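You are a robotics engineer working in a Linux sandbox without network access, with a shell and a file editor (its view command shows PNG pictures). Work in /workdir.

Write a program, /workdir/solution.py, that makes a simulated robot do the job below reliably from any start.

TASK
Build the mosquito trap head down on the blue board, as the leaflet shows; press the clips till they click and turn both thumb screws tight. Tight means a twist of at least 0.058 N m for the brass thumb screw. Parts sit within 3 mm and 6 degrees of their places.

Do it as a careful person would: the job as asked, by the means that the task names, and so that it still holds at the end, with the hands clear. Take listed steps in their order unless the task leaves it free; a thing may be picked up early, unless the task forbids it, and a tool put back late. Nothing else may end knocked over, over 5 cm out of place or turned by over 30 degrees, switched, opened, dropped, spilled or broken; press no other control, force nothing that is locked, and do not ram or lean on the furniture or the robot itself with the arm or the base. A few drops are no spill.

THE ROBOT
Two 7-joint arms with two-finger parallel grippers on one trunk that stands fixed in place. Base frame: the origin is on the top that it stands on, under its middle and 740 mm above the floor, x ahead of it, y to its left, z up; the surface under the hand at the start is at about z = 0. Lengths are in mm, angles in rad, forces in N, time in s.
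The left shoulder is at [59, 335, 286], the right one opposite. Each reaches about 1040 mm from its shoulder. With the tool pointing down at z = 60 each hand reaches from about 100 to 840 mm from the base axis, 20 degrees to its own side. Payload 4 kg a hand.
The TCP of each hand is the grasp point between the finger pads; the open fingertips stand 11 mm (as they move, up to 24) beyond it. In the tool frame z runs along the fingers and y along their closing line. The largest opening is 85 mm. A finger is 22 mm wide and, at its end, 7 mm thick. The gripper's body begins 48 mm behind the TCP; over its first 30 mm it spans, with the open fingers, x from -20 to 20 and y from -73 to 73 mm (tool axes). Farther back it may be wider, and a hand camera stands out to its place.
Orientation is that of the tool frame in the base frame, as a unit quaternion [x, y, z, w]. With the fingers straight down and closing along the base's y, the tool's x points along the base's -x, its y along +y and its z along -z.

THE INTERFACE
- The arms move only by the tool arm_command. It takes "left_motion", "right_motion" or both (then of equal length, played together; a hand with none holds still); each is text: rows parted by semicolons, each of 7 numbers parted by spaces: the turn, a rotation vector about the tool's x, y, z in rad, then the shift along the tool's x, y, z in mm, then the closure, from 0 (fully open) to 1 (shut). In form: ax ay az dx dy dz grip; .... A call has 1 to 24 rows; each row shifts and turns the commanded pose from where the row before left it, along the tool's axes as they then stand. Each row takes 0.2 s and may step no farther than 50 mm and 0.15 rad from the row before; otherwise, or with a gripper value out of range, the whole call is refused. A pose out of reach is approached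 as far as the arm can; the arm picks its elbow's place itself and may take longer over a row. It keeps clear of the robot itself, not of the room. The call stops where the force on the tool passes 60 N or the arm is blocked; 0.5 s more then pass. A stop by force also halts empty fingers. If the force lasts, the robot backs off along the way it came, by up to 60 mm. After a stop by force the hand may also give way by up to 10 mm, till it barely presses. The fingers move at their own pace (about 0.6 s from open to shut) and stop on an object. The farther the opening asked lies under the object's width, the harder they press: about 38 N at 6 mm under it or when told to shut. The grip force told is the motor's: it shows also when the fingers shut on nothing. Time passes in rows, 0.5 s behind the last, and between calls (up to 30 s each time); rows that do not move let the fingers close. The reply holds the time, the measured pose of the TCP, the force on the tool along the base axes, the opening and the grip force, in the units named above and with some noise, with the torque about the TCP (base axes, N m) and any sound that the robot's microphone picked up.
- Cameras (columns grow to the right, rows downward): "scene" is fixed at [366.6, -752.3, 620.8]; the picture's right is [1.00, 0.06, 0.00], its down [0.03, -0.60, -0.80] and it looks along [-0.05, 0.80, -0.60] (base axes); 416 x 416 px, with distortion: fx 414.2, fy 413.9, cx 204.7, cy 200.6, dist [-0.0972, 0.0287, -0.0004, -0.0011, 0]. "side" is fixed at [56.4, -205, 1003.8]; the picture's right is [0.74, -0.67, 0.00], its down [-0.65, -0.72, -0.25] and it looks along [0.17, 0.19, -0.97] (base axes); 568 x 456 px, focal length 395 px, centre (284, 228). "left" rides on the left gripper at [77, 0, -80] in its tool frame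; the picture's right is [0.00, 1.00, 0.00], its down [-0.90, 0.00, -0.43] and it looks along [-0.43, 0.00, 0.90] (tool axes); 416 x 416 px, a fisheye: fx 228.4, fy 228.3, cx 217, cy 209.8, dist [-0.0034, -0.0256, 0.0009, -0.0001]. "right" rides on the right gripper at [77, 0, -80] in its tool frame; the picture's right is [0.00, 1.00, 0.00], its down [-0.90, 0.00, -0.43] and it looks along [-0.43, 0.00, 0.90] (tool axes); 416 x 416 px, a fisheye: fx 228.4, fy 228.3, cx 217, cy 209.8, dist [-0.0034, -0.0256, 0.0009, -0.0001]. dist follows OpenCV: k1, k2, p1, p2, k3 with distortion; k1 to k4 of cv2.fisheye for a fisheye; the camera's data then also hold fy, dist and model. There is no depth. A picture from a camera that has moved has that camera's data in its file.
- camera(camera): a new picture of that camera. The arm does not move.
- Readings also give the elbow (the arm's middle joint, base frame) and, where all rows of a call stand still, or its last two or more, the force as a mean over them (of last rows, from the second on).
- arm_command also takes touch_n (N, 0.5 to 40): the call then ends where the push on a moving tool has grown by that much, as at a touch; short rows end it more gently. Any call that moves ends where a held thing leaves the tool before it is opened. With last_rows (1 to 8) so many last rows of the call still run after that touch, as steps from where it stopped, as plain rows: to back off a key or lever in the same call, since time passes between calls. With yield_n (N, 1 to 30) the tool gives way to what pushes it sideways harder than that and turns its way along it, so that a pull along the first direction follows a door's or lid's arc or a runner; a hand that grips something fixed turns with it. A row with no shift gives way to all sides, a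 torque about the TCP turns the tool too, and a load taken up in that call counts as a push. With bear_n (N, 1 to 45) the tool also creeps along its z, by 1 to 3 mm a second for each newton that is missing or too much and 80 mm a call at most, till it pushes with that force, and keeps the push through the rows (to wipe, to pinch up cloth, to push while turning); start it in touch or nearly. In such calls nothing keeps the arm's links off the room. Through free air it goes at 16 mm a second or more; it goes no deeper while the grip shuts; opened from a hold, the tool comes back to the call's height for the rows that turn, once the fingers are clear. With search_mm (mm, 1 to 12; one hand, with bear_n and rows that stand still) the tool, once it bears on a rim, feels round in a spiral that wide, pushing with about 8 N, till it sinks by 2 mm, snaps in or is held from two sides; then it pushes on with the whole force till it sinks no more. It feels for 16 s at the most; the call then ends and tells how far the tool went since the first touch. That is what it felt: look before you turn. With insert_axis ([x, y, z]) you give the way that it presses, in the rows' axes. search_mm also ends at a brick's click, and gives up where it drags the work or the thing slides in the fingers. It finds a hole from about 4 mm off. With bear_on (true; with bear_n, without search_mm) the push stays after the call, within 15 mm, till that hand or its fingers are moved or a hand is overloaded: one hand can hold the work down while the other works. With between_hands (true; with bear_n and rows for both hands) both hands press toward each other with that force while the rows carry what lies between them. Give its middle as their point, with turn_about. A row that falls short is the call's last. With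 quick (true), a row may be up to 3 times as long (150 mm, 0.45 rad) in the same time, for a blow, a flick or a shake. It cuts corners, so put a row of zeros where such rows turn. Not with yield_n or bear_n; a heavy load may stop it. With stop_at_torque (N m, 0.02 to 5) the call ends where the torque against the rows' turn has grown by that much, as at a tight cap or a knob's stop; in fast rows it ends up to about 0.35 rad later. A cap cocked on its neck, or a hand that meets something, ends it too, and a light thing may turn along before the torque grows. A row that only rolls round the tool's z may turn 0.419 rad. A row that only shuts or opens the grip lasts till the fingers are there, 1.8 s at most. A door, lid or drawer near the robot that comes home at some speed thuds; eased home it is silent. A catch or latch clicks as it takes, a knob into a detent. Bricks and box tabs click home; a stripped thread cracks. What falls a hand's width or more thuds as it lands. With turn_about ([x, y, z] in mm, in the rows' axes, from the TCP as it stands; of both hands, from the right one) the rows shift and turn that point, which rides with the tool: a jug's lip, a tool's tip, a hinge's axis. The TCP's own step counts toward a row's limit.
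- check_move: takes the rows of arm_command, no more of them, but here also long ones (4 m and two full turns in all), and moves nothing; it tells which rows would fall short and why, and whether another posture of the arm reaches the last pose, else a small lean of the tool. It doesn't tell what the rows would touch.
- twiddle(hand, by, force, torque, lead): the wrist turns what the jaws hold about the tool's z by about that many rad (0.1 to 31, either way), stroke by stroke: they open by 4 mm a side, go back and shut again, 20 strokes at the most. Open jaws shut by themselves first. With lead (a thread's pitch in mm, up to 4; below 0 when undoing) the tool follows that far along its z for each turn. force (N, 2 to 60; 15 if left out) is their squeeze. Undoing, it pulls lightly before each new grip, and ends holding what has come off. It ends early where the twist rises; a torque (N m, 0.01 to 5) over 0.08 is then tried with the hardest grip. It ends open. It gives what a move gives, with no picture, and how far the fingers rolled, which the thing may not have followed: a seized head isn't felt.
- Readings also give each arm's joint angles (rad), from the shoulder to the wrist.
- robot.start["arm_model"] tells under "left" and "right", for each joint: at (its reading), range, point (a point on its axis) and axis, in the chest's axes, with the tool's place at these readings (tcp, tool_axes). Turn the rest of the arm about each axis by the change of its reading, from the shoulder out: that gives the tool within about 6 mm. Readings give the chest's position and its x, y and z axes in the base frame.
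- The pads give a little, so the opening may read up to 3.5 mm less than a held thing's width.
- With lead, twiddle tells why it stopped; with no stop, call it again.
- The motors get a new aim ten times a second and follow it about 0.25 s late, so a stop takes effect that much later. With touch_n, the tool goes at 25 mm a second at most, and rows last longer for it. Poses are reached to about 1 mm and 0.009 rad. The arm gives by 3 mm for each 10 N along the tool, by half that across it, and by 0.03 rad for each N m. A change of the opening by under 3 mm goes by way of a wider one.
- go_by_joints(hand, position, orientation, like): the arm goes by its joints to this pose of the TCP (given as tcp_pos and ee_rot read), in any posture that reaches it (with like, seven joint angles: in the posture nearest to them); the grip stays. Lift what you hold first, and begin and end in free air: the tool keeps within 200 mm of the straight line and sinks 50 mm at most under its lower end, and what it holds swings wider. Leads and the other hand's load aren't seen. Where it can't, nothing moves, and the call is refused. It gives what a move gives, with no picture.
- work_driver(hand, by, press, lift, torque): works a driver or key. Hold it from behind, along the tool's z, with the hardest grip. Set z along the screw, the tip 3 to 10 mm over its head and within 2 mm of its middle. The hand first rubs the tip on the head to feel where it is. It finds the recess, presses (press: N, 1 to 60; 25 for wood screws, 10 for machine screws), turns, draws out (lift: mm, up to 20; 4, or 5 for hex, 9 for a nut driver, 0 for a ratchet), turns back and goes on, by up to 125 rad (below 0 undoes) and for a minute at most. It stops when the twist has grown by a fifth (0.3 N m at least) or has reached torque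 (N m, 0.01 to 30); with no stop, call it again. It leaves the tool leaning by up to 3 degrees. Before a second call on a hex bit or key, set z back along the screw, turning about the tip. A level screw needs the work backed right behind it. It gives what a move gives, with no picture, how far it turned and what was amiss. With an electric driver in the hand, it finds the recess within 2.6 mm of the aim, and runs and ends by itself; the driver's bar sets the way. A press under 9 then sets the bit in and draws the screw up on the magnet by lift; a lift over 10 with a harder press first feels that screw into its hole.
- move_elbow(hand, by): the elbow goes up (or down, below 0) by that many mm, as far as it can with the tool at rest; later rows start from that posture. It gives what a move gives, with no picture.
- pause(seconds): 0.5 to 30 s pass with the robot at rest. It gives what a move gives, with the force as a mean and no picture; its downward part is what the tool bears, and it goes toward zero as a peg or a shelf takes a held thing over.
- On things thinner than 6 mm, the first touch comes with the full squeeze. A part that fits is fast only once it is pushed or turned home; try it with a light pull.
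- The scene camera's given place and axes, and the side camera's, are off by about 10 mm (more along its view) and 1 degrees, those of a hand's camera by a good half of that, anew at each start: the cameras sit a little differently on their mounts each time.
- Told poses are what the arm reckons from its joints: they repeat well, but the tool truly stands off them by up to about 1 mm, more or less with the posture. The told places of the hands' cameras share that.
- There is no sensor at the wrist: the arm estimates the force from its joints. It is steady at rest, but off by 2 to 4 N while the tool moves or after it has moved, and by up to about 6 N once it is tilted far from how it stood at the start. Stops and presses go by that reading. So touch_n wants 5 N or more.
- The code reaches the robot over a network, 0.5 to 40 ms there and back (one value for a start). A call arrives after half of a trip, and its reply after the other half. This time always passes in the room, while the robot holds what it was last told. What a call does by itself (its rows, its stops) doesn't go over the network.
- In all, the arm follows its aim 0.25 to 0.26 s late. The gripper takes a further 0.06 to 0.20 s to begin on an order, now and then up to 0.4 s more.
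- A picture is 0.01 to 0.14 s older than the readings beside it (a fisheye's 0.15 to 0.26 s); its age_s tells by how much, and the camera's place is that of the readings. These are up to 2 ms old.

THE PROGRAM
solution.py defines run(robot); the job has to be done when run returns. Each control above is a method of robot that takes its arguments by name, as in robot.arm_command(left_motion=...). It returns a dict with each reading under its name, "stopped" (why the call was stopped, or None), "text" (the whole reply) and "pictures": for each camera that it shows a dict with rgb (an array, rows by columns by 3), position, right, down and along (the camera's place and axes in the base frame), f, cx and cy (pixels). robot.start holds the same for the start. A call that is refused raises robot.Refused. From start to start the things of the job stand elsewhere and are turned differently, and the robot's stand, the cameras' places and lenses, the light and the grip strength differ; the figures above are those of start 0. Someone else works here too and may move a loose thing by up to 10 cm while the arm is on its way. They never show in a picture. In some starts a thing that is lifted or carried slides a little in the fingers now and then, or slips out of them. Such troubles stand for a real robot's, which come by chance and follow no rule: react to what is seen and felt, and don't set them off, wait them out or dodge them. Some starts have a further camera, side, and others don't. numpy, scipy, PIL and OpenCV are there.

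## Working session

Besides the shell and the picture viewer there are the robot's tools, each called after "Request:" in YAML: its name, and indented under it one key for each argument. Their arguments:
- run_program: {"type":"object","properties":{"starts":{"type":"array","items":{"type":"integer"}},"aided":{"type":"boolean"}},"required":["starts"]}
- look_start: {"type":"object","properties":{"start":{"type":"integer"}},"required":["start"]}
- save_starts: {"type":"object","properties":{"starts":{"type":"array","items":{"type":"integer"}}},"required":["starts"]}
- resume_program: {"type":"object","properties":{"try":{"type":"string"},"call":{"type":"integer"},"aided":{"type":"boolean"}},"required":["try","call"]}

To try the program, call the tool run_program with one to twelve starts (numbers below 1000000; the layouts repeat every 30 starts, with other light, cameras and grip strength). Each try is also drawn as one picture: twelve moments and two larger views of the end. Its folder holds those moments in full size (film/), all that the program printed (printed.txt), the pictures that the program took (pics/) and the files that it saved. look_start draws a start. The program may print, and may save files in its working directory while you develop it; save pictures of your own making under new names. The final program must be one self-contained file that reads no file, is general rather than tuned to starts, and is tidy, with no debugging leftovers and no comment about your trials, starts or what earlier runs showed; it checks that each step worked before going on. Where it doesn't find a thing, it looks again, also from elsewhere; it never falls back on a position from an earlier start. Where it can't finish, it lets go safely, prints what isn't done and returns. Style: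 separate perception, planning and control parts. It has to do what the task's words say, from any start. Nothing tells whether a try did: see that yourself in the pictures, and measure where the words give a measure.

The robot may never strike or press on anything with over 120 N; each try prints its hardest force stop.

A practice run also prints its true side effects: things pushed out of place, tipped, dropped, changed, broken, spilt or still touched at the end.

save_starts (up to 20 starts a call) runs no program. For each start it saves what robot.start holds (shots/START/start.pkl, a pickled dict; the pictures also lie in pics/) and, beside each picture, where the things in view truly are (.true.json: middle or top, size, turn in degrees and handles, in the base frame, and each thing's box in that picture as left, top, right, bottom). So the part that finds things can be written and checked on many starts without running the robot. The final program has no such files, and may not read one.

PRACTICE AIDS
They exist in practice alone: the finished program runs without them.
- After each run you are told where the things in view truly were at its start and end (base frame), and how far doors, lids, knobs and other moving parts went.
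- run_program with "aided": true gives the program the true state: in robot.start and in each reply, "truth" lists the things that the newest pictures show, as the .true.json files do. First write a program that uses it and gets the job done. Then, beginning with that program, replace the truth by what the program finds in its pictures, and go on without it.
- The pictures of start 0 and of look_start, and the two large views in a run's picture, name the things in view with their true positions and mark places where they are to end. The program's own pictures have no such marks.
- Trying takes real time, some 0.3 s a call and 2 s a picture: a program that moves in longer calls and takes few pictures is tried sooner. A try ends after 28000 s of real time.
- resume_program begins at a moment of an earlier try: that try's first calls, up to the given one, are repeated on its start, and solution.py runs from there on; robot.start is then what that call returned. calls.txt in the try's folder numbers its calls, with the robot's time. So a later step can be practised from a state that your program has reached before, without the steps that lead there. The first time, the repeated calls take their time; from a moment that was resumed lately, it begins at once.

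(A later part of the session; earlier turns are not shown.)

View /workdir/big_side.png

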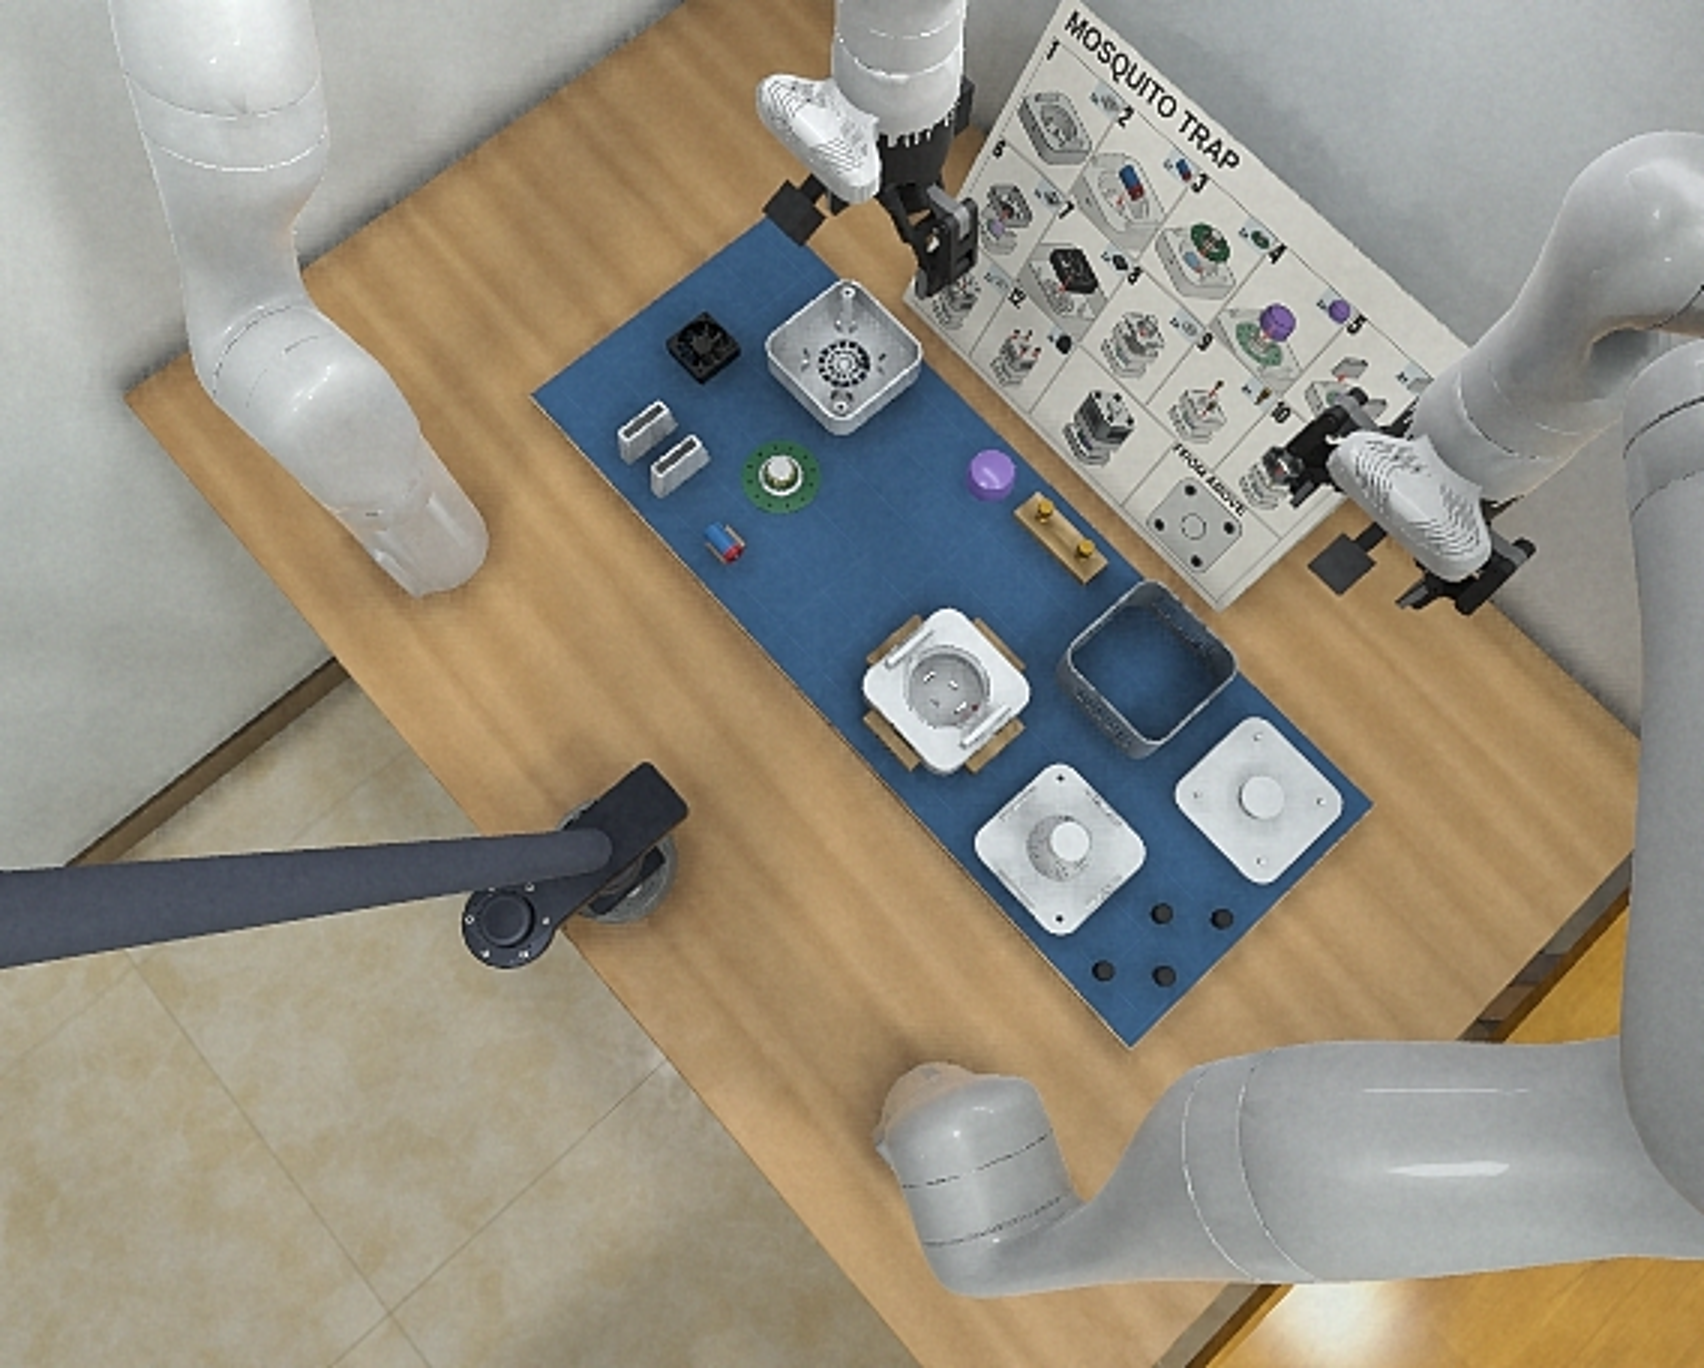

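```bash
mkdir -p /workdir/dev && cd /workdir && cat > dev/geo.py <<'EOF'
import numpy as np, cv2, json, pickle
from PIL import Image
def load(png):
    d=json.load(open(png.replace('.png','.json')))
    for k in ('position','right','down','along','dist'):
        if k in d: d[k]=np.array(d[k],float)
    d['rgb']=np.array(Image.open(png).convert('RGB'))
    return d
def Rof(p):
    R=np.array([p['right'],p['down'],p['along']],float)
    u,_,v=np.linalg.svd(R); return u@v
def project(p,X):
    X=np.asarray(X,float); sh=X.shape[:-1]
    c=(X.reshape(-1,3)-p['position'])@Rof(p).T
    m=p.get('model'); k=p.get('dist')
    if m=='fisheye':
        r=np.hypot(c[:,0],c[:,1])+1e-12; t=np.arctan2(r,c[:,2])
        td=t*(1+k[0]*t**2+k[1]*t**4+k[2]*t**6+k[3]*t**8)
        x,y=c[:,0]/r*td,c[:,1]/r*td
    else:
        x,y=c[:,0]/c[:,2],c[:,1]/c[:,2]
        if m=='radial':
            r2=x*x+y*y; s=1+k[0]*r2+k[1]*r2**2+k[4]*r2**3
            x,y=x*s+2*k[2]*x*y+k[3]*(r2+2*x*x), y*s+k[2]*(r2+2*y*y)+2*k[3]*x*y
    return np.stack([p['cx']+p['f']*x,p['cy']+p.get('fy',p['f'])*y],-1).reshape(*sh,2)
def ray(p,uv):
    uv=np.asarray(uv,float).reshape(-1,1,2)
    K=np.array([[p['f'],0,p['cx']],[0,p.get('fy',p['f']),p['cy']],[0,0,1]])
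    m=p.get('model')
    if m=='fisheye': n=cv2.fisheye.undistortPoints(uv,K,np.array(p['dist']))
    else: n=cv2.undistortPoints(uv,K,np.array(p['dist']) if m else None)
    d=np.c_[n.reshape(-1,2),np.ones(len(n))]@Rof(p)
    return d/np.linalg.norm(d,axis=1,keepdims=True)
def onplane(p,uv,z):
    d=ray(p,uv); return p['position']+d*((z-p['position'][2])/d[:,2:3])
def tri(ps,uvs):
    A=np.zeros((3,3));b=np.zeros(3)
    for p,uv in zip(ps,uvs):
        d=ray(p,uv)[0]; M=np.eye(3)-np.outer(d,d); A+=M;b+=M@p['position']
    return np.linalg.solve(A,b)
def warp(p,X,interp=cv2.INTER_CUBIC):
    uv=project(p,X).astype(np.float32)
    return cv2.remap(p['rgb'],uv[...,0],uv[...,1],interp)
def ortho(p,cx,cy,z,hx,hy,res):
    "top view: picture up = +x, picture left = +y"
    xs=cx+hx-(np.arange(int(2*hx/res))+.5)*res; ys=cy+hy-(np.arange(int(2*hy/res))+.5)*res
    X=np.stack(np.broadcast_arrays(xs[:,None],ys[None,:],z),-1)
    return warp(p,X)
EOF
cd dev && python3 -c "
from geo import *
side=load('../shots/0/pics/000_side.png'); sc=load('../shots/0/pics/000_scene.png')
print(onplane(side,[[905/3,298/3],[1218/3,608/3]],5))
print(onplane(side,[[532/3,396/3],[1130/3,1046/3],[1371/3,803/3]],12))
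print(onplane(side,[[946/3,690/3]],45))
s1=load('../shots/11/pics/000_scene.png'); s2=load('../shots/3/pics/000_scene.png')
print(tri([s1,s2],[[1533-1248,865-832],[1568-1248,99]]))
"
```

```text
[[ 524.23002526  237.13254569    5.        ]
 [ 519.10498237 -176.56186835    5.        ]]
[[ 196.02872599  389.9565061    12.        ]
 [ 194.93402645 -383.61182145   12.        ]
 [ 485.586386   -382.25836876   12.        ]]
[[279.72355303 -75.02366232  45.        ]]
[688.21742109 202.82092385 253.56046657]
```

```bash
cd /workdir && cat > dev/ctl0.py <<'EOF'
import numpy as np
from scipy.spatial.transform import Rotation as Rot
DOWN=np.diag([-1.,1,-1])
def orient(yaw=0,pitch=0,roll=0):
    "degrees; pitch>0 points fingers ahead (+x at yaw 0)"
    return Rot.from_euler('z',yaw,degrees=True).as_matrix()@Rot.from_euler('y',-pitch,degrees=True).as_matrix()@Rot.from_euler('x',roll,degrees=True).as_matrix()@DOWN
class Hand:
    def __init__(s,robot,name):
        s.robot=robot;s.name=name;s.r=robot.start;s.grip=0. if s.r[name+'_grip_width']>84 else 1-s.r[name+'_grip_width']/85
    @property
    def p(s): return np.array(s.r[s.name+'_tcp_pos'])
    @property
    def R(s): return Rot.from_quat(s.r[s.name+'_ee_rot']).as_matrix()
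    @property
    def F(s): return np.array(s.r[s.name+'_contact_force'])
    @property
    def w(s): return s.r[s.name+'_grip_width']
    def rows(s,p0,R0,p1,R1,step=40,ang=0.14,grip=None):
        rv=Rot.from_matrix(R0.T@R1).as_rotvec()
        n=int(max(1,np.ceil(np.linalg.norm(p1-p0)/step),np.ceil(np.linalg.norm(rv)/ang)))
        out=[];R=R0
        for i in range(n):
            d=R.T@(p1-p0)/n
            out.append([*(rv/n),*d,s.grip if grip is None else grip]); R=R@Rot.from_rotvec(rv/n).as_matrix()
        return out
    def send(s,rows,**kw):
        s.r=s.robot.arm_command(**{s.name+'_motion':'; '.join(' '.join(f'{v:.5f}' for v in r) for r in rows)},**kw)
        return s.r
    def go(s,p,R=None,step=40,grip=None,**kw):
        p=np.array(p,float); R=s.R if R is None else R
        if grip is not None: s.grip=grip
        rows=s.rows(s.p,s.R,p,R,step)
        for i in range(0,len(rows),24):
            s.send(rows[i:i+24],**kw)
            if s.r['stopped']: break
        print(s.name,'go',np.round(p,1),'err',np.round(s.p-p,1),np.round(np.degrees(Rot.from_matrix(s.R@R.T).as_rotvec()),2),'F',s.F,'w',s.w,'t',s.r['clock'],s.r['stopped'],list(s.r.get('pictures',{})))
        return s.r
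    def cam(s,at,R,dist):
        "put the camera dist from the point, looking at it"
        along=R@np.array([-0.43,0,0.903]); c=np.array(at)-along*dist
        s.go(c-R@np.array([77,0,-80.]),R)
        return s.robot.camera(camera=s.name)
EOF
cat dev/ctl0.py > solution.py; cat >> solution.py <<'EOF'
def run(robot):
    L=Hand(robot,'left');Rr=Hand(robot,'right')
    print(Rr.go([400,-380,300],orient())['text'])
    L.go([420,100,300],orient(0,30))
    R=orient(0,30)
    print(L.cam([615,30,125],R,280)['text'])
    up=np.array([0.57,0,0.82])
    for v in (70,-10,-80):
        for y in (190,110,30,-50,-130)[::(1 if v!=-10 else -1)]:
            L.cam(np.array([615,y,125])+up*v,R,165)
    L.go([420,100,300],orient())
EOF
```

```text
(no output)
```

Request:
run_program:
  starts: [0]

```text
start 0: the program ran to its end; ended at 23 s after 35 calls; force stops 0; side effects: none; picture: runs/003_start0/film.png
truly, at the start (base frame, mm): small square fan middle [360.0, 312.0, 20.0], turned -90.0 degrees; funnel cover middle [280.0, -238.0, 42.0], turned -90.0 degrees; lithium cell middle [248.0, 152.0, 21.0], turned -90.0 degrees; round led disc middle [330.0, 169.0, 22.0], turned -90.0 degrees; purple light dome middle [470.0, 42.0, 25.0], turned -90.0 degrees; side post middle [265.0, 232.0, 30.0], turned -90.0 degrees; side post middle [265.0, 277.0, 30.0], turned -90.0 degrees; fan housing middle [445.0, 212.0, 31.0], turned -90.0 degrees; brass thumb screw middle [475.0, -18.0, 31.0], turned -90.0 degrees; brass thumb screw middle [475.0, -68.0, 31.0], turned -90.0 degrees; grey catch cage middle [435.0, -178.0, 41.0], turned -90.0 degrees; studded bottom plate middle [435.0, -321.0, 22.0], turned -90.0 degrees; rubber foot middle [238.0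, -333.0, 19.0], turned -90.0 degrees; rubber foot middle [272.0, -369.0, 19.0], turned -90.0 degrees; rubber foot middle [306.0, -333.0, 19.0], turned -90.0 degrees; rubber foot middle [340.0, -369.0, 19.0], turned -90.0 degrees
truly, at the end (base frame, mm): small square fan middle [360.0, 312.0, 20.0], turned -90.0 degrees; funnel cover middle [280.0, -238.0, 42.0], turned -90.0 degrees; lithium cell middle [248.0, 152.0, 21.0], turned -90.0 degrees; round led disc middle [330.0, 169.0, 22.0], turned -90.0 degrees; purple light dome middle [470.0, 42.0, 25.0], turned -90.0 degrees; side post middle [265.0, 232.0, 30.0], turned -90.0 degrees; side post middle [265.0, 277.0, 30.0], turned -90.0 degrees; fan housing middle [445.0, 212.0, 31.0], turned -90.0 degrees; brass thumb screw middle [475.0, -18.0, 31.0], turned -90.0 degrees; brass thumb screw middle [475.0, -68.0, 31.0], turned -90.0 degrees; grey catch cage middle [435.0, -178.0, 41.0], turned -90.0 degrees; studded bottom plate middle [435.0, -321.0, 22.0], turned -90.0 degrees; rubber foot middle [238.0, -333.0, 19.0], turned -90.0 degrees; rubber foot middle [272.0, -369.0, 19.0], turned -90.0 degrees; rubber foot middle [306.0, -333.0, 19.0], turned -90.0 degrees; rubber foot middle [340.0, -369.0, 19.0], turned -90.0 degrees
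0.754, 1.614, 0.258, 1.265, 2.454]
left_elbow: [204.0, 353.9, 679.9]
right_tcp_pos: [399.9, -380.1, 299.5]
right_ee_rot: [-0.001, 1.0, 0.002, 0.003]
right_contact_force: [-1.3, 2.5, 0.4]
right_torque: [-0.33, -0.01, -0.04]
right_grip_width: 85.1
right_finger_force: 0.0
right_joint angles: [-1.192, 0.387, -1.407, 1.751, 0.391, 1.337, 2.848]
right_elbow: [107.0, -475.9, 677.8]
right joints allow a turn about the tool's z of: [6.283, -1.047]
chest position: [-0.1, 0.1, 285.8]
chest axes: [[1.0, 0.0, 0.0], [0.0, 1.0, 0.0], [0.0, 0.0, 1.0]]
left go [420. 100. 300.] err [ 0.7 -0.1  0. ] [ 0.11 -0.02  0.03] F [-0.3 -1.   0.3] w 85.1 t 2.9 None []
left go [491.  30. 253.] err [-1.  -0.1 -0.3] [0.22 0.2  0.06] F [ 0.3 -0.5  0. ] w 85.1 t 4.0 None []
taken
left go [625.6 190.  245.2] err [ 1.3 -0.4 -0.4] [-0.55  0.09 -0.15] F [-0.2 -2.4  0.7] w 85.1 t 5.7 None []
left go [625.6 110.  245.2] err [-0.1  1.3 -0.8] [ 0.19 -0.13  0.17] F [ 0.8 -1.6  0.3] w 85.1 t 6.6 None []
left go [625.6  30.  245.2] err [0.6 0.2 0. ] [ 0.22 -0.27  0.06] F [ 0.1 -1.9  0.3] w 85.1 t 7.7 None []
left go [625.6 -50.  245.2] err [-0.8 -0.7  0.8] [0.   0.34 0.  ] F [ 1.  -1.4  0.8] w 85.1 t 8.8 None []
left go [ 625.6 -130.   245.2] err [-0.4  0.1  0.4] [-0.14 -0.13  0.08] F [-0.4 -1.4  0.2] w 85.1 t 9.7 None []
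left go [ 580.  -130.   179.6] err [1.1 0.1 0.2] [-0.22 -0.38 -0.06] F [ 0.4 -1.3  0.9] w 85.1 t 10.7 None []
left go [580.  -50.  179.6] err [-0.6 -0.1 -0.1] [ 0.17  0.2  -0.19] F [ 0.1 -1.6  0.9] w 85.1 t 11.6 None []
left go [580.   30.  179.6] err [-0.5 -0.3  0. ] [-0.22  0.09 -0.06] F [-0.3 -2.8  0.3] w 85.1 t 12.7 None []
left go [580.  110.  179.6] err [0.2 0.6 0.4] [ 0.28 -0.02 -0.16] F [-0.1 -3.   0.2] w 85.1 t 13.8 None []
left go [580.  190.  179.6] err [ 0.2 -1.4 -1.3] [-0.2   0.09  0.3 ] F [-0.2 -1.4  1.1] w 85.1 t 15.4 None []
left go [540.1 190.  122.2] err [0.6 1.1 0.7] [-0.08 -0.27 -0.14] F [ 0.5 -2.3  0.5] w 85.1 t 16.5 None []
left go [540.1 110.  122.2] err [-0.1  1.2 -0.4] [ 0.28  0.34 -0.16] F [ 1.1 -2.3  0. ] w 85.1 t 18.4 None []
left go [540.1  30.  122.2] err [ 0.1 -0.2  0. ] [-0.15 -0.13  0.55] F [ 0.1 -2.2  1.2] w 85.1 t 19.5 None []
left go [540.1 -50.  122.2] err [-1.1 -0.8  0.1] [ 0.2  -0.02 -0.3 ] F [ 0.8 -2.   0.1] w 85.1 t 20.4 None []
left go [ 540.1 -130.   122.2] err [0.7 0.6 0. ] [ 0.11 -0.02  0.03] F [-0.5 -0.8  0.4] w 85.1 t 21.3 None []
left go [420. 100. 300.] err [ 0.1  0.9 -0.6] [-0.57 -0.23  0.23] F [-0.6 -1.1  0.2] w 85.1 t 23.4 None []
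```

```bash
cd /workdir && ls runs/003_start0 runs/003_start0/pics runs/003_start0/film; head -20 runs/003_start0/calls.txt | cut -c1-200; cd dev; python3 -c "
from geo import *
import glob
fs=sorted(glob.glob('../runs/003_start0/pics/*_left.png'))
print(fs)
p=load(fs[1] if '000_' in fs[0] else fs[0])
up=np.array([0.57,0,0.82])
v=np.arange(170,-170,-.35);y=np.arange(260,-200,-.35)
X=np.array([615,0,125.])+v[:,None,None]*up+y[None,:,None]*np.array([0,1,0])
Image.fromarray(warp(p,X)).save('../v.png')
"
```

```text
runs/003_start0:
calls.txt
film
film.png
pics
printed.txt
solution.py

runs/003_start0/film:
00_0s.png
01_0s.png
02_6s.png
03_6s.png
04_12s.png
05_12s.png
06_18s.png
07_18s.png
08_23s.png
09_23s.png
10_23s.png
11_23s.png

runs/003_start0/pics:
000_left.json
000_left.png
000_right.json
000_right.png
000_scene.json
000_scene.png
000_side.json
000_side.png
004_left.json
004_left.png
007_left.json
007_left.png
009_left.json
009_left.png
011_left.json
011_left.png
013_left.json
013_left.png
015_left.json
015_left.png
017_left.json
017_left.png
020_left.json
020_left.png
022_left.json
022_left.png
024_left.json
024_left.png
026_left.json
026_left.png
028_left.json
028_left.png
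031_left.json
031_left.png
033_left.json
033_left.png
035_left.json
035_left.png
037_left.json
037_left.png
1 1.5 s arm_command
2 2.9 s arm_command
3 4.0 s arm_command
4 4.0 s camera
5 5.7 s arm_command
6 5.7 s camera
7 6.6 s arm_command
8 6.6 s camera
9 7.7 s arm_command
10 7.7 s camera
11 8.8 s arm_command
12 8.8 s camera
13 9.7 s arm_command
14 9.7 s camera
15 10.7 s arm_command
16 10.7 s camera
17 11.6 s arm_command
18 11.6 s camera
19 12.7 s arm_command
20 12.7 s camera
['../runs/003_start0/pics/000_left.png', '../runs/003_start0/pics/004_left.png', '../runs/003_start0/pics/007_left.png', '../runs/003_start0/pics/009_left.png', '../runs/003_start0/pics/011_left.png', '../runs/003_start0/pics/013_left.png', '../runs/003_start0/pics/015_left.png', '../runs/003_start0/pics/017_left.png', '../runs/003_start0/pics/020_left.png', '../runs/003_start0/pics/022_left.png', '../runs/003_start0/pics/024_left.png', '../runs/003_start0/pics/026_left.png', '../runs/003_start0/pics/028_left.png', '../runs/003_start0/pics/031_left.png', '../runs/003_start0/pics/033_left.png', '../runs/003_start0/pics/035_left.png', '../runs/003_start0/pics/037_left.png']
```

View /workdir/v.png

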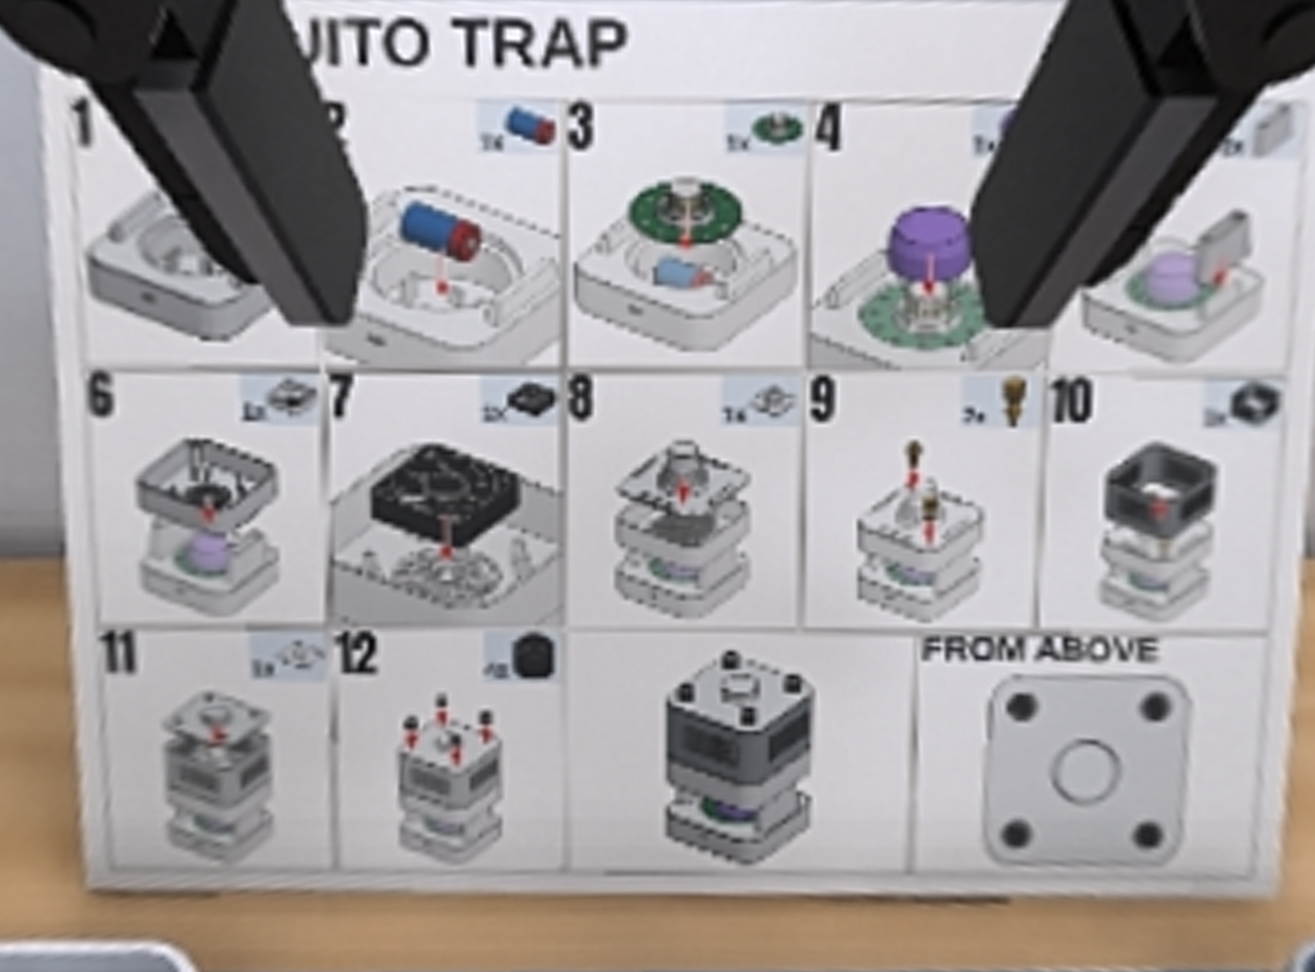

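```bash
cd /workdir/dev; python3 -c "
from geo import *
import glob
fs=sorted(glob.glob('../runs/003_start0/pics/*_left.png'))[2:]
up=np.array([0.57,0,0.82])
i=0
for r,v0 in enumerate((70,-10,-80)):
    row=[]
    for y0 in (190,110,30,-50,-130)[::(1 if v0!=-10 else -1)]:
        p=load(fs[i]);i+=1
        v=np.arange(v0+60,v0-56,-.2);y=np.arange(y0+55,y0-55,-.2)
        X=np.array([615,0,125.])+v[:,None,None]*up+y[None,:,None]*np.array([0,1,0])
        row.append(warp(p,X))
    if v0==-10: row=row[::-1]
    row.append(row[0]*0)
    Image.fromarray(np.vstack([np.hstack(row[:3]),np.hstack(row[3:])])).save(f'../v{r}.png')
"
```

```text
(no output)
```

View /workdir/v0.png

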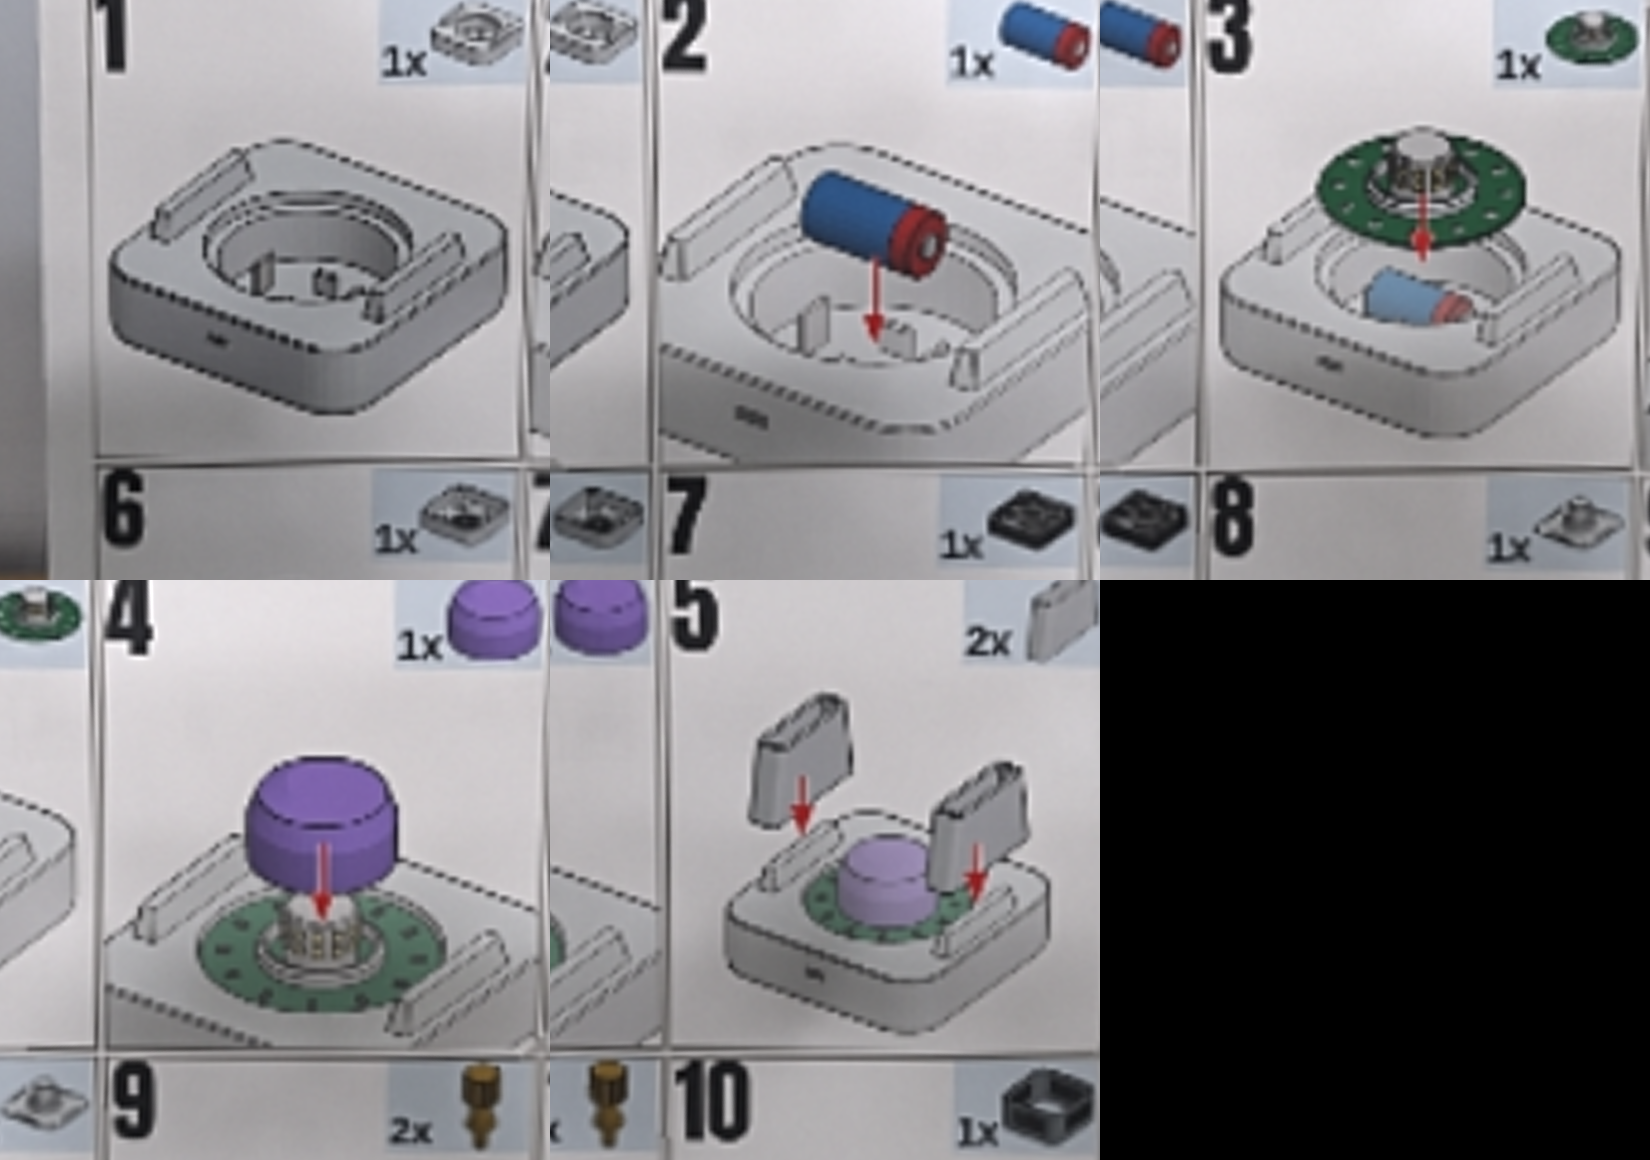

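View /workdir/v1.png

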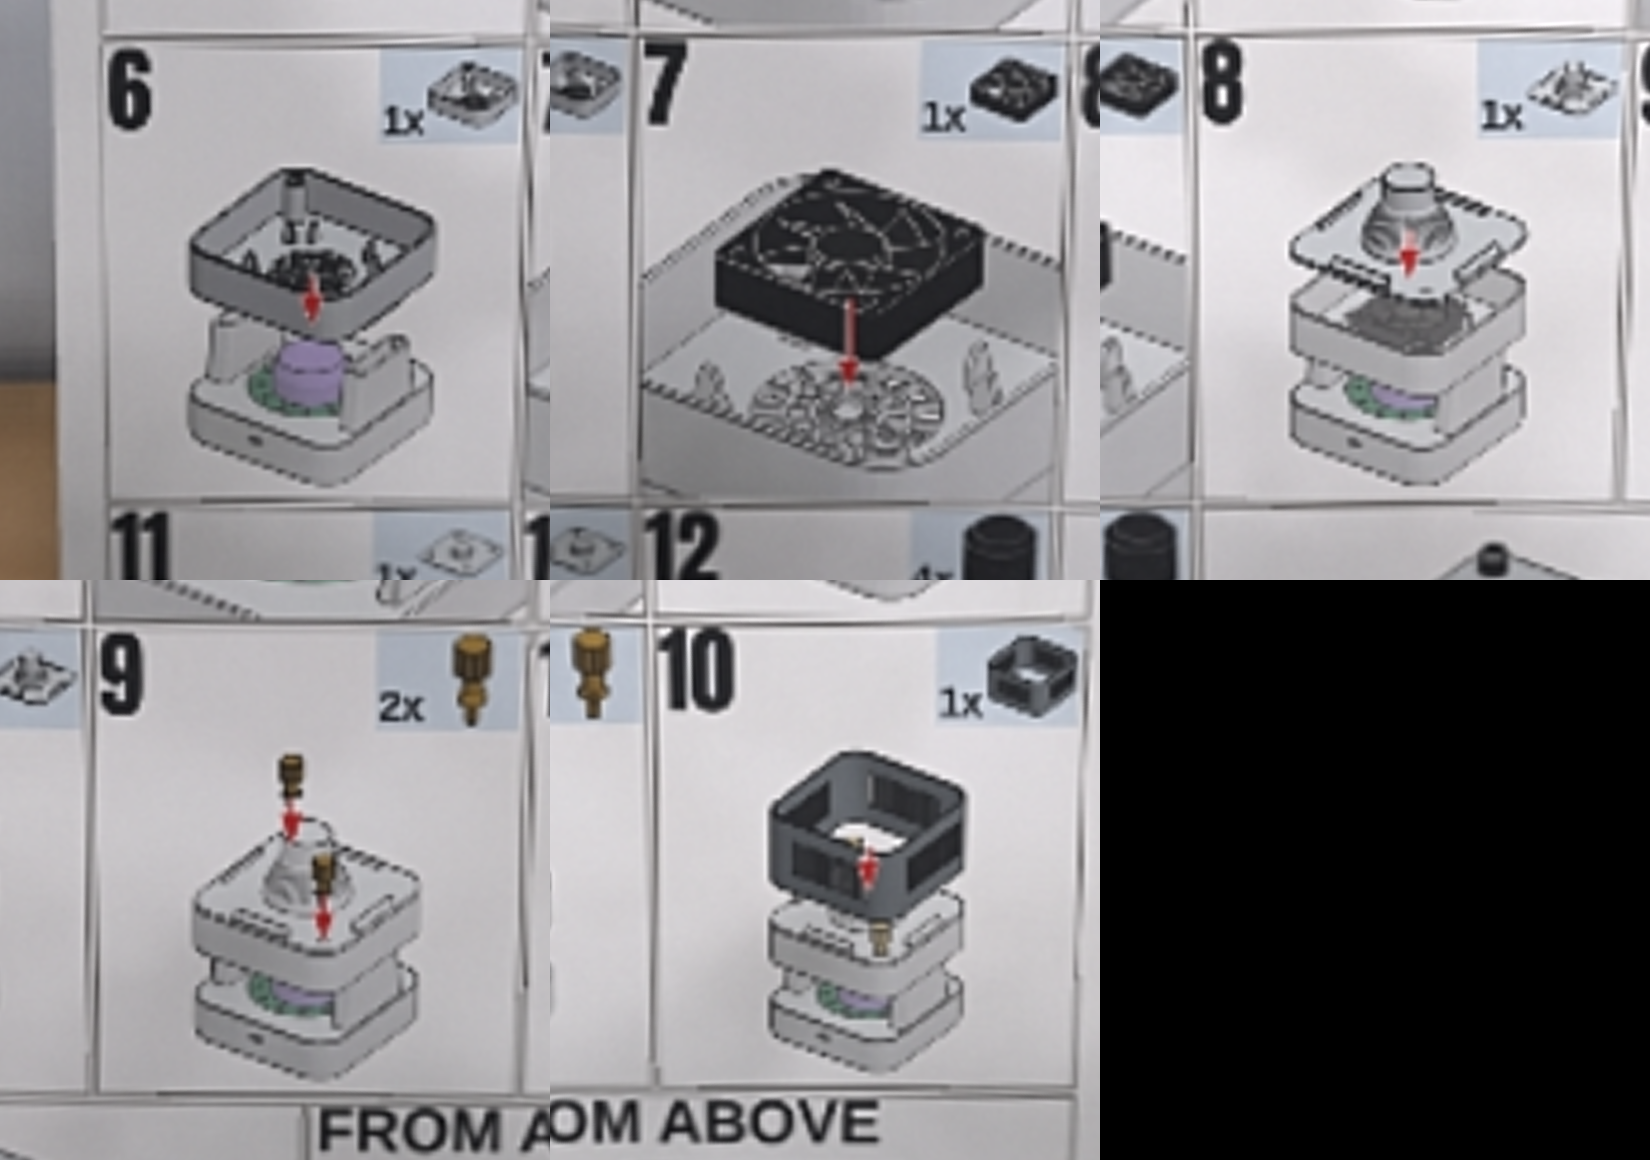

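View /workdir/v2.png

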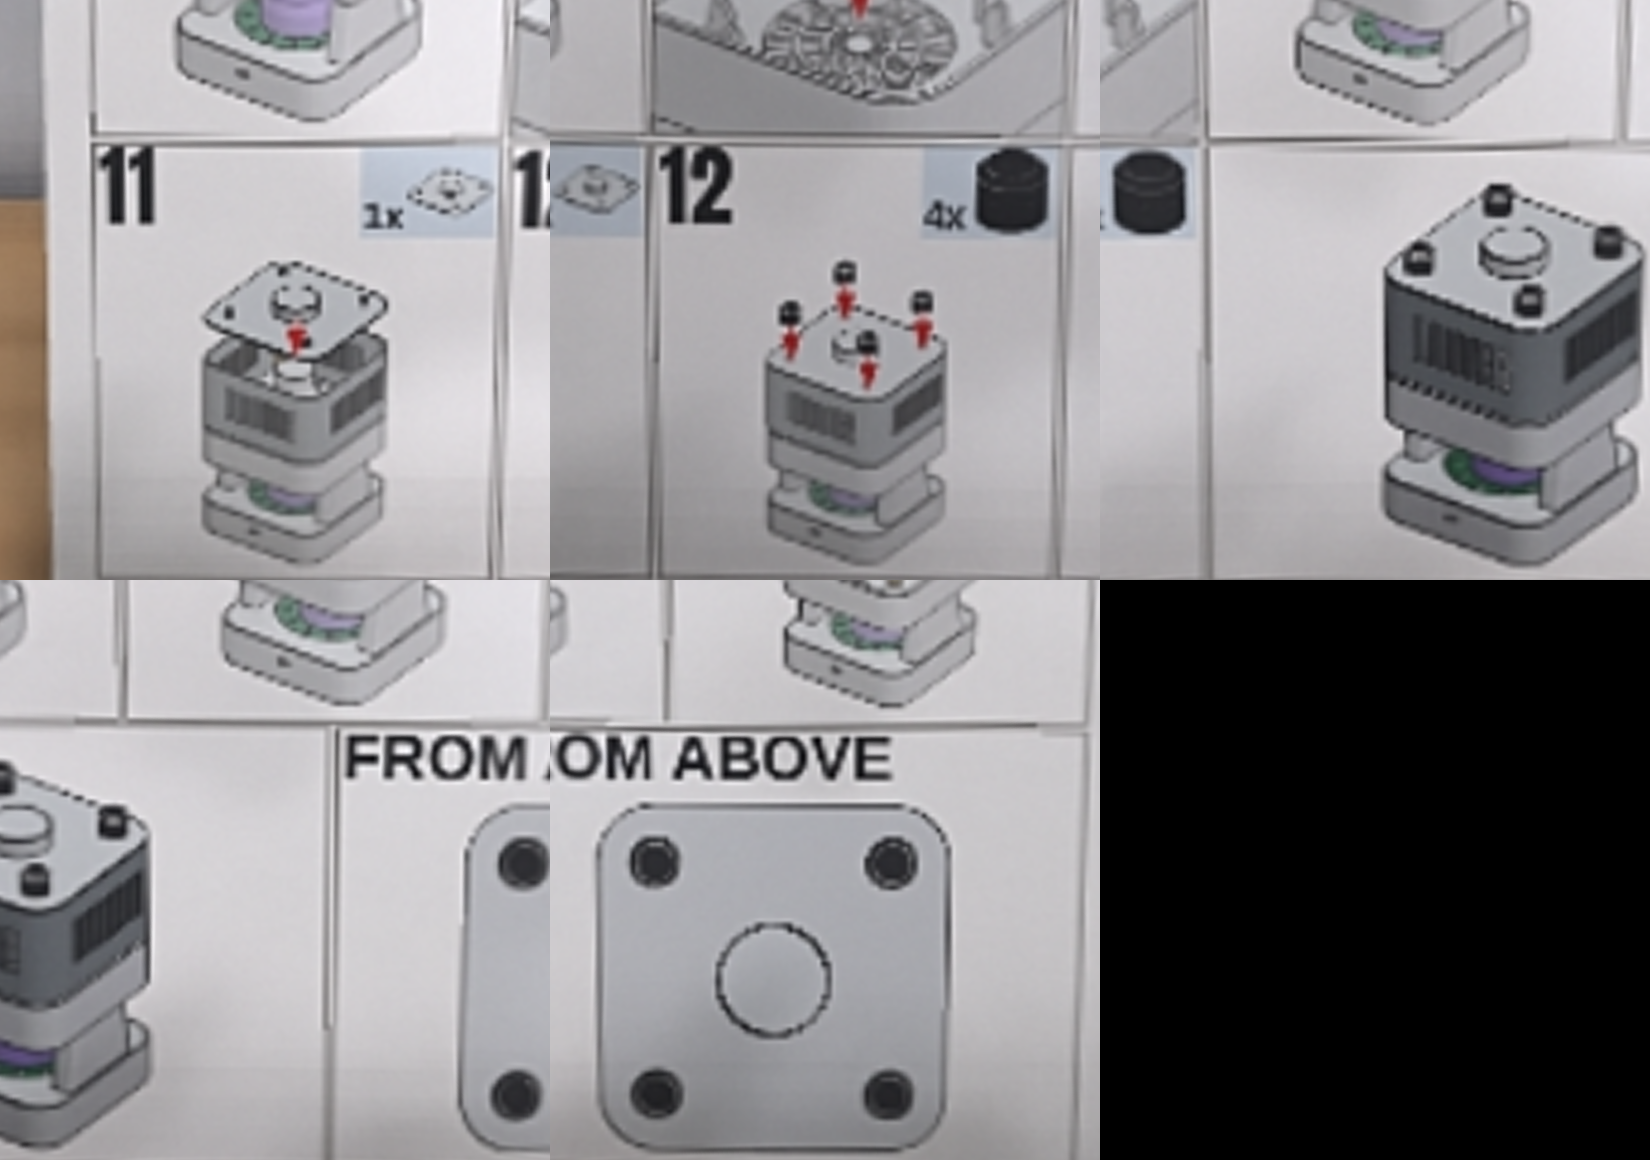

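```bash
cd /workdir && cat dev/ctl0.py > solution.py; cat >> solution.py <<'EOF'
def run(robot):
    L=Hand(robot,'left');Rr=Hand(robot,'right')
    Rr.go([400,-420,300],orient())
    def tour(H,name,at,yaws,d=150):
        at=np.array(at,float)
        print('==',name)
        H.go([*H.p[:2],max(H.p[2],160)],H.R)
        H.cam(at,orient(yaws[0],-25.4),d)
        for y in yaws:
            H.cam(at,orient(y,0),d)
        H.cam(at,orient(yaws[-1],-25.4),d)
        H.cam(at,orient(yaws[-1],15),d+20)
    tour(L,'head',[280,-78,45],[0,90,180])
    tour(L,'cell',[248,152,30],[180,90,0],140)
    tour(L,'disc',[330,169,30],[0,90],140)
    tour(L,'posts',[265,255,45],[90,0],140)
    tour(L,'fan',[360,312,27],[0,90],145)
    tour(L,'housing',[445,212,45],[90,0])
    tour(L,'dome',[470,42,38],[0,90],140)
    L.go([400,300,300],orient())
    tour(Rr,'screws',[475,-43,48],[0,-90],140)
    tour(Rr,'cage',[435,-178,65],[-90,0])
    tour(Rr,'plate',[435,-321,25],[0,-90],160)
    tour(Rr,'feet',[290,-350,25],[-90,0],160)
    tour(Rr,'cover',[280,-238,50],[0,-90],150)
    Rr.go([400,-300,300],orient())
EOF
```

```text
(no output)
```

Request:
run_program:
  starts: [0]

```text
start 0: the program ran to its end; ended at 141 s after 139 calls; force stops 0; side effects: none; picture: runs/004_start0/film.png
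truly, at the start (base frame, mm): small square fan middle [360.0, 312.0, 20.0], turned -90.0 degrees; funnel cover middle [280.0, -238.0, 42.0], turned -90.0 degrees; lithium cell middle [248.0, 152.0, 21.0], turned -90.0 degrees; round led disc middle [330.0, 169.0, 22.0], turned -90.0 degrees; purple light dome middle [470.0, 42.0, 25.0], turned -90.0 degrees; side post middle [265.0, 232.0, 30.0], turned -90.0 degrees; side post middle [265.0, 277.0, 30.0], turned -90.0 degrees; fan housing middle [445.0, 212.0, 31.0], turned -90.0 degrees; brass thumb screw middle [475.0, -18.0, 31.0], turned -90.0 degrees; brass thumb screw middle [475.0, -68.0, 31.0], turned -90.0 degrees; grey catch cage middle [435.0, -178.0, 41.0], turned -90.0 degrees; studded bottom plate middle [435.0, -321.0, 22.0], turned -90.0 degrees; rubber foot middle [238.0, -333.0, 19.0], turned -90.0 degrees; rubber foot middle [272.0, -369.0, 19.0], turned -90.0 degrees; rubber foot middle [306.0, -333.0, 19.0], turned -90.0 degrees; rubber foot middle [340.0, -369.0, 19.0], turned -90.0 degrees
truly, at the end (base frame, mm): small square fan middle [360.0, 312.0, 20.0], turned -90.0 degrees; funnel cover middle [280.0, -238.0, 42.0], turned -90.0 degrees; lithium cell middle [248.0, 152.0, 21.0], turned -90.0 degrees; round led disc middle [330.0, 169.0, 22.0], turned -90.0 degrees; purple light dome middle [470.0, 42.0, 25.0], turned -90.0 degrees; side post middle [265.0, 232.0, 30.0], turned -90.0 degrees; side post middle [265.0, 277.0, 30.0], turned -90.0 degrees; fan housing middle [445.0, 212.0, 31.0], turned -90.0 degrees; brass thumb screw middle [475.0, -18.0, 31.0], turned -90.0 degrees; brass thumb screw middle [475.0, -68.0, 31.0], turned -90.0 degrees; grey catch cage middle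 [435.0, -178.0, 41.0], turned -90.0 degrees; studded bottom plate middle [435.0, -321.0, 22.0], turned -90.0 degrees; rubber foot middle [238.0, -333.0, 19.0], turned -90.0 degrees; rubber foot middle [272.0, -369.0, 19.0], turned -90.0 degrees; rubber foot middle [306.0, -333.0, 19.0], turned -90.0 degrees; rubber foot middle [340.0, -369.0, 19.0], turned -90.0 degrees
 [ 0.3 -0.3  0. ] [0.   0.11 0.11] F [-1.5  0.5  0.3] w 85.1 t 104.5 None []
right go [ 470.1 -178.   109.7] err [-0.8  0.5  0.1] [ 0.09  0.14 -0.14] F [-3.   1.3 -0.7] w 85.1 t 105.8 None []
right go [ 419.7 -178.   137. ] err [ 0.4  0.  -0.4] [-0.37 -0.17  0.18] F [-0.5  0.4  0.5] w 85.1 t 107.5 None []
== plate
right go [ 420.1 -178.   160. ] err [-0.7 -0.4  0.6] [0.1  0.11 0.13] F [-0.9  1.1 -1.3] w 85.1 t 108.2 None []
right go [ 470.1 -321.    79.7] err [-0.3  0.3 -1. ] [ 0.37  0.01 -0.44] F [-0.9  3.2  0.2] w 85.1 t 109.9 None []
right go [ 443.2 -321.    89.5] err [-0.2 -0.4  0.1] [-0.34  0.11  0.23] F [-0.2  1.7  1.6] w 85.1 t 111.3 None []
right go [ 435.  -329.2   89.5] err [-0.2 -0.3  0. ] [ 0.    0.   -0.16] F [-0.1  1.8  0. ] w 85.1 t 114.2 None []
right go [ 435.  -356.1   79.7] err [0.4 0.3 0.3] [-0.16 -0.27  0.1 ] F [-0.5  0.5  0.3] w 85.1 t 115.5 None []
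right go [ 435.  -299.3  104.6] err [ 0.5 -0.2  0.1] [ 0.38 -0.17 -0.06] F [-2.3 -0.2 -0.6] w 85.1 t 117.2 None []
== feet
right go [ 435.5 -299.5  160. ] err [-0.2  0.2  1.1] [-0.08  0.08 -0.01] F [-0.3  1.3 -0.1] w 85.1 t 118.1 None []
right go [ 290.  -385.1   79.7] err [ 0.1  0.1 -0.8] [ 0.18 -0.22 -0.13] F [-1.8  1.9 -0.7] w 85.1 t 119.9 None []
right go [ 290.  -358.2   89.5] err [-0.1  0.5  0.7] [-0.    0.16 -0.  ] F [-1.   0.9  0.5] w 85.1 t 121.3 None []
right go [ 298.2 -350.    89.5] err [ 0.9 -1.2 -0.8] [-0.23  0.23  0.  ] F [-1.4  2.   0.5] w 85.1 t 124.2 None []
right go [ 325.1 -350.    79.7] err [-0.7  0.8 -0.1] [-0.11 -0.11  0.03] F [-1.4  1.2 -0.4] w 85.1 t 125.6 None []
right go [ 268.3 -350.   104.6] err [15.4  0.  -5.8] [-0.26 10.87  0.2 ] F [-0.2  0.4  0.3] w 85.1 t 127.1 None []
== cover
right go [ 283.7 -350.   160. ] err [ 0.2 -0.6 -1.4] [ 0.34 -0.11  0.01] F [-0.6  1.2 -0.4] w 85.1 t 128.2 None []
right go [ 315.1 -238.    94.7] err [-0.2  0.2  0.1] [-0.05  0.37 -0.22] F [-1.5 -0.2  1.3] w 85.1 t 130.1 None []
right go [ 292.5 -238.   105.5] err [-0.1 -0.3  0.7] [-0.11 -0.11 -0.11] F [-0.4  1.3  0.3] w 85.1 t 131.4 None []
right go [ 280.  -250.5  105.5] err [ 0.8  0.2 -0.9] [ 0.   -0.16  0.16] F [0.7 1.6 0.7] w 85.1 t 134.3 None []
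right go [ 280.  -273.1   94.7] err [-1.1 -0.5 -0.3] [ 0.26 -0.18  0.04] F [-1.7  1.6  0. ] w 85.1 t 135.7 None []
right go [ 280.  -222.7  122. ] err [1.2 0.6 0.2] [-0.19  0.06 -0.17] F [-0.7  0.3 -0.1] w 85.1 t 137.7 None []
right go [ 400. -300.  300.] err [ 0.   0.2 -0.1] [0.23 0.   0.23] F [-0.5  2.3 -1.2] w 85.1 t 140.6 None []
```

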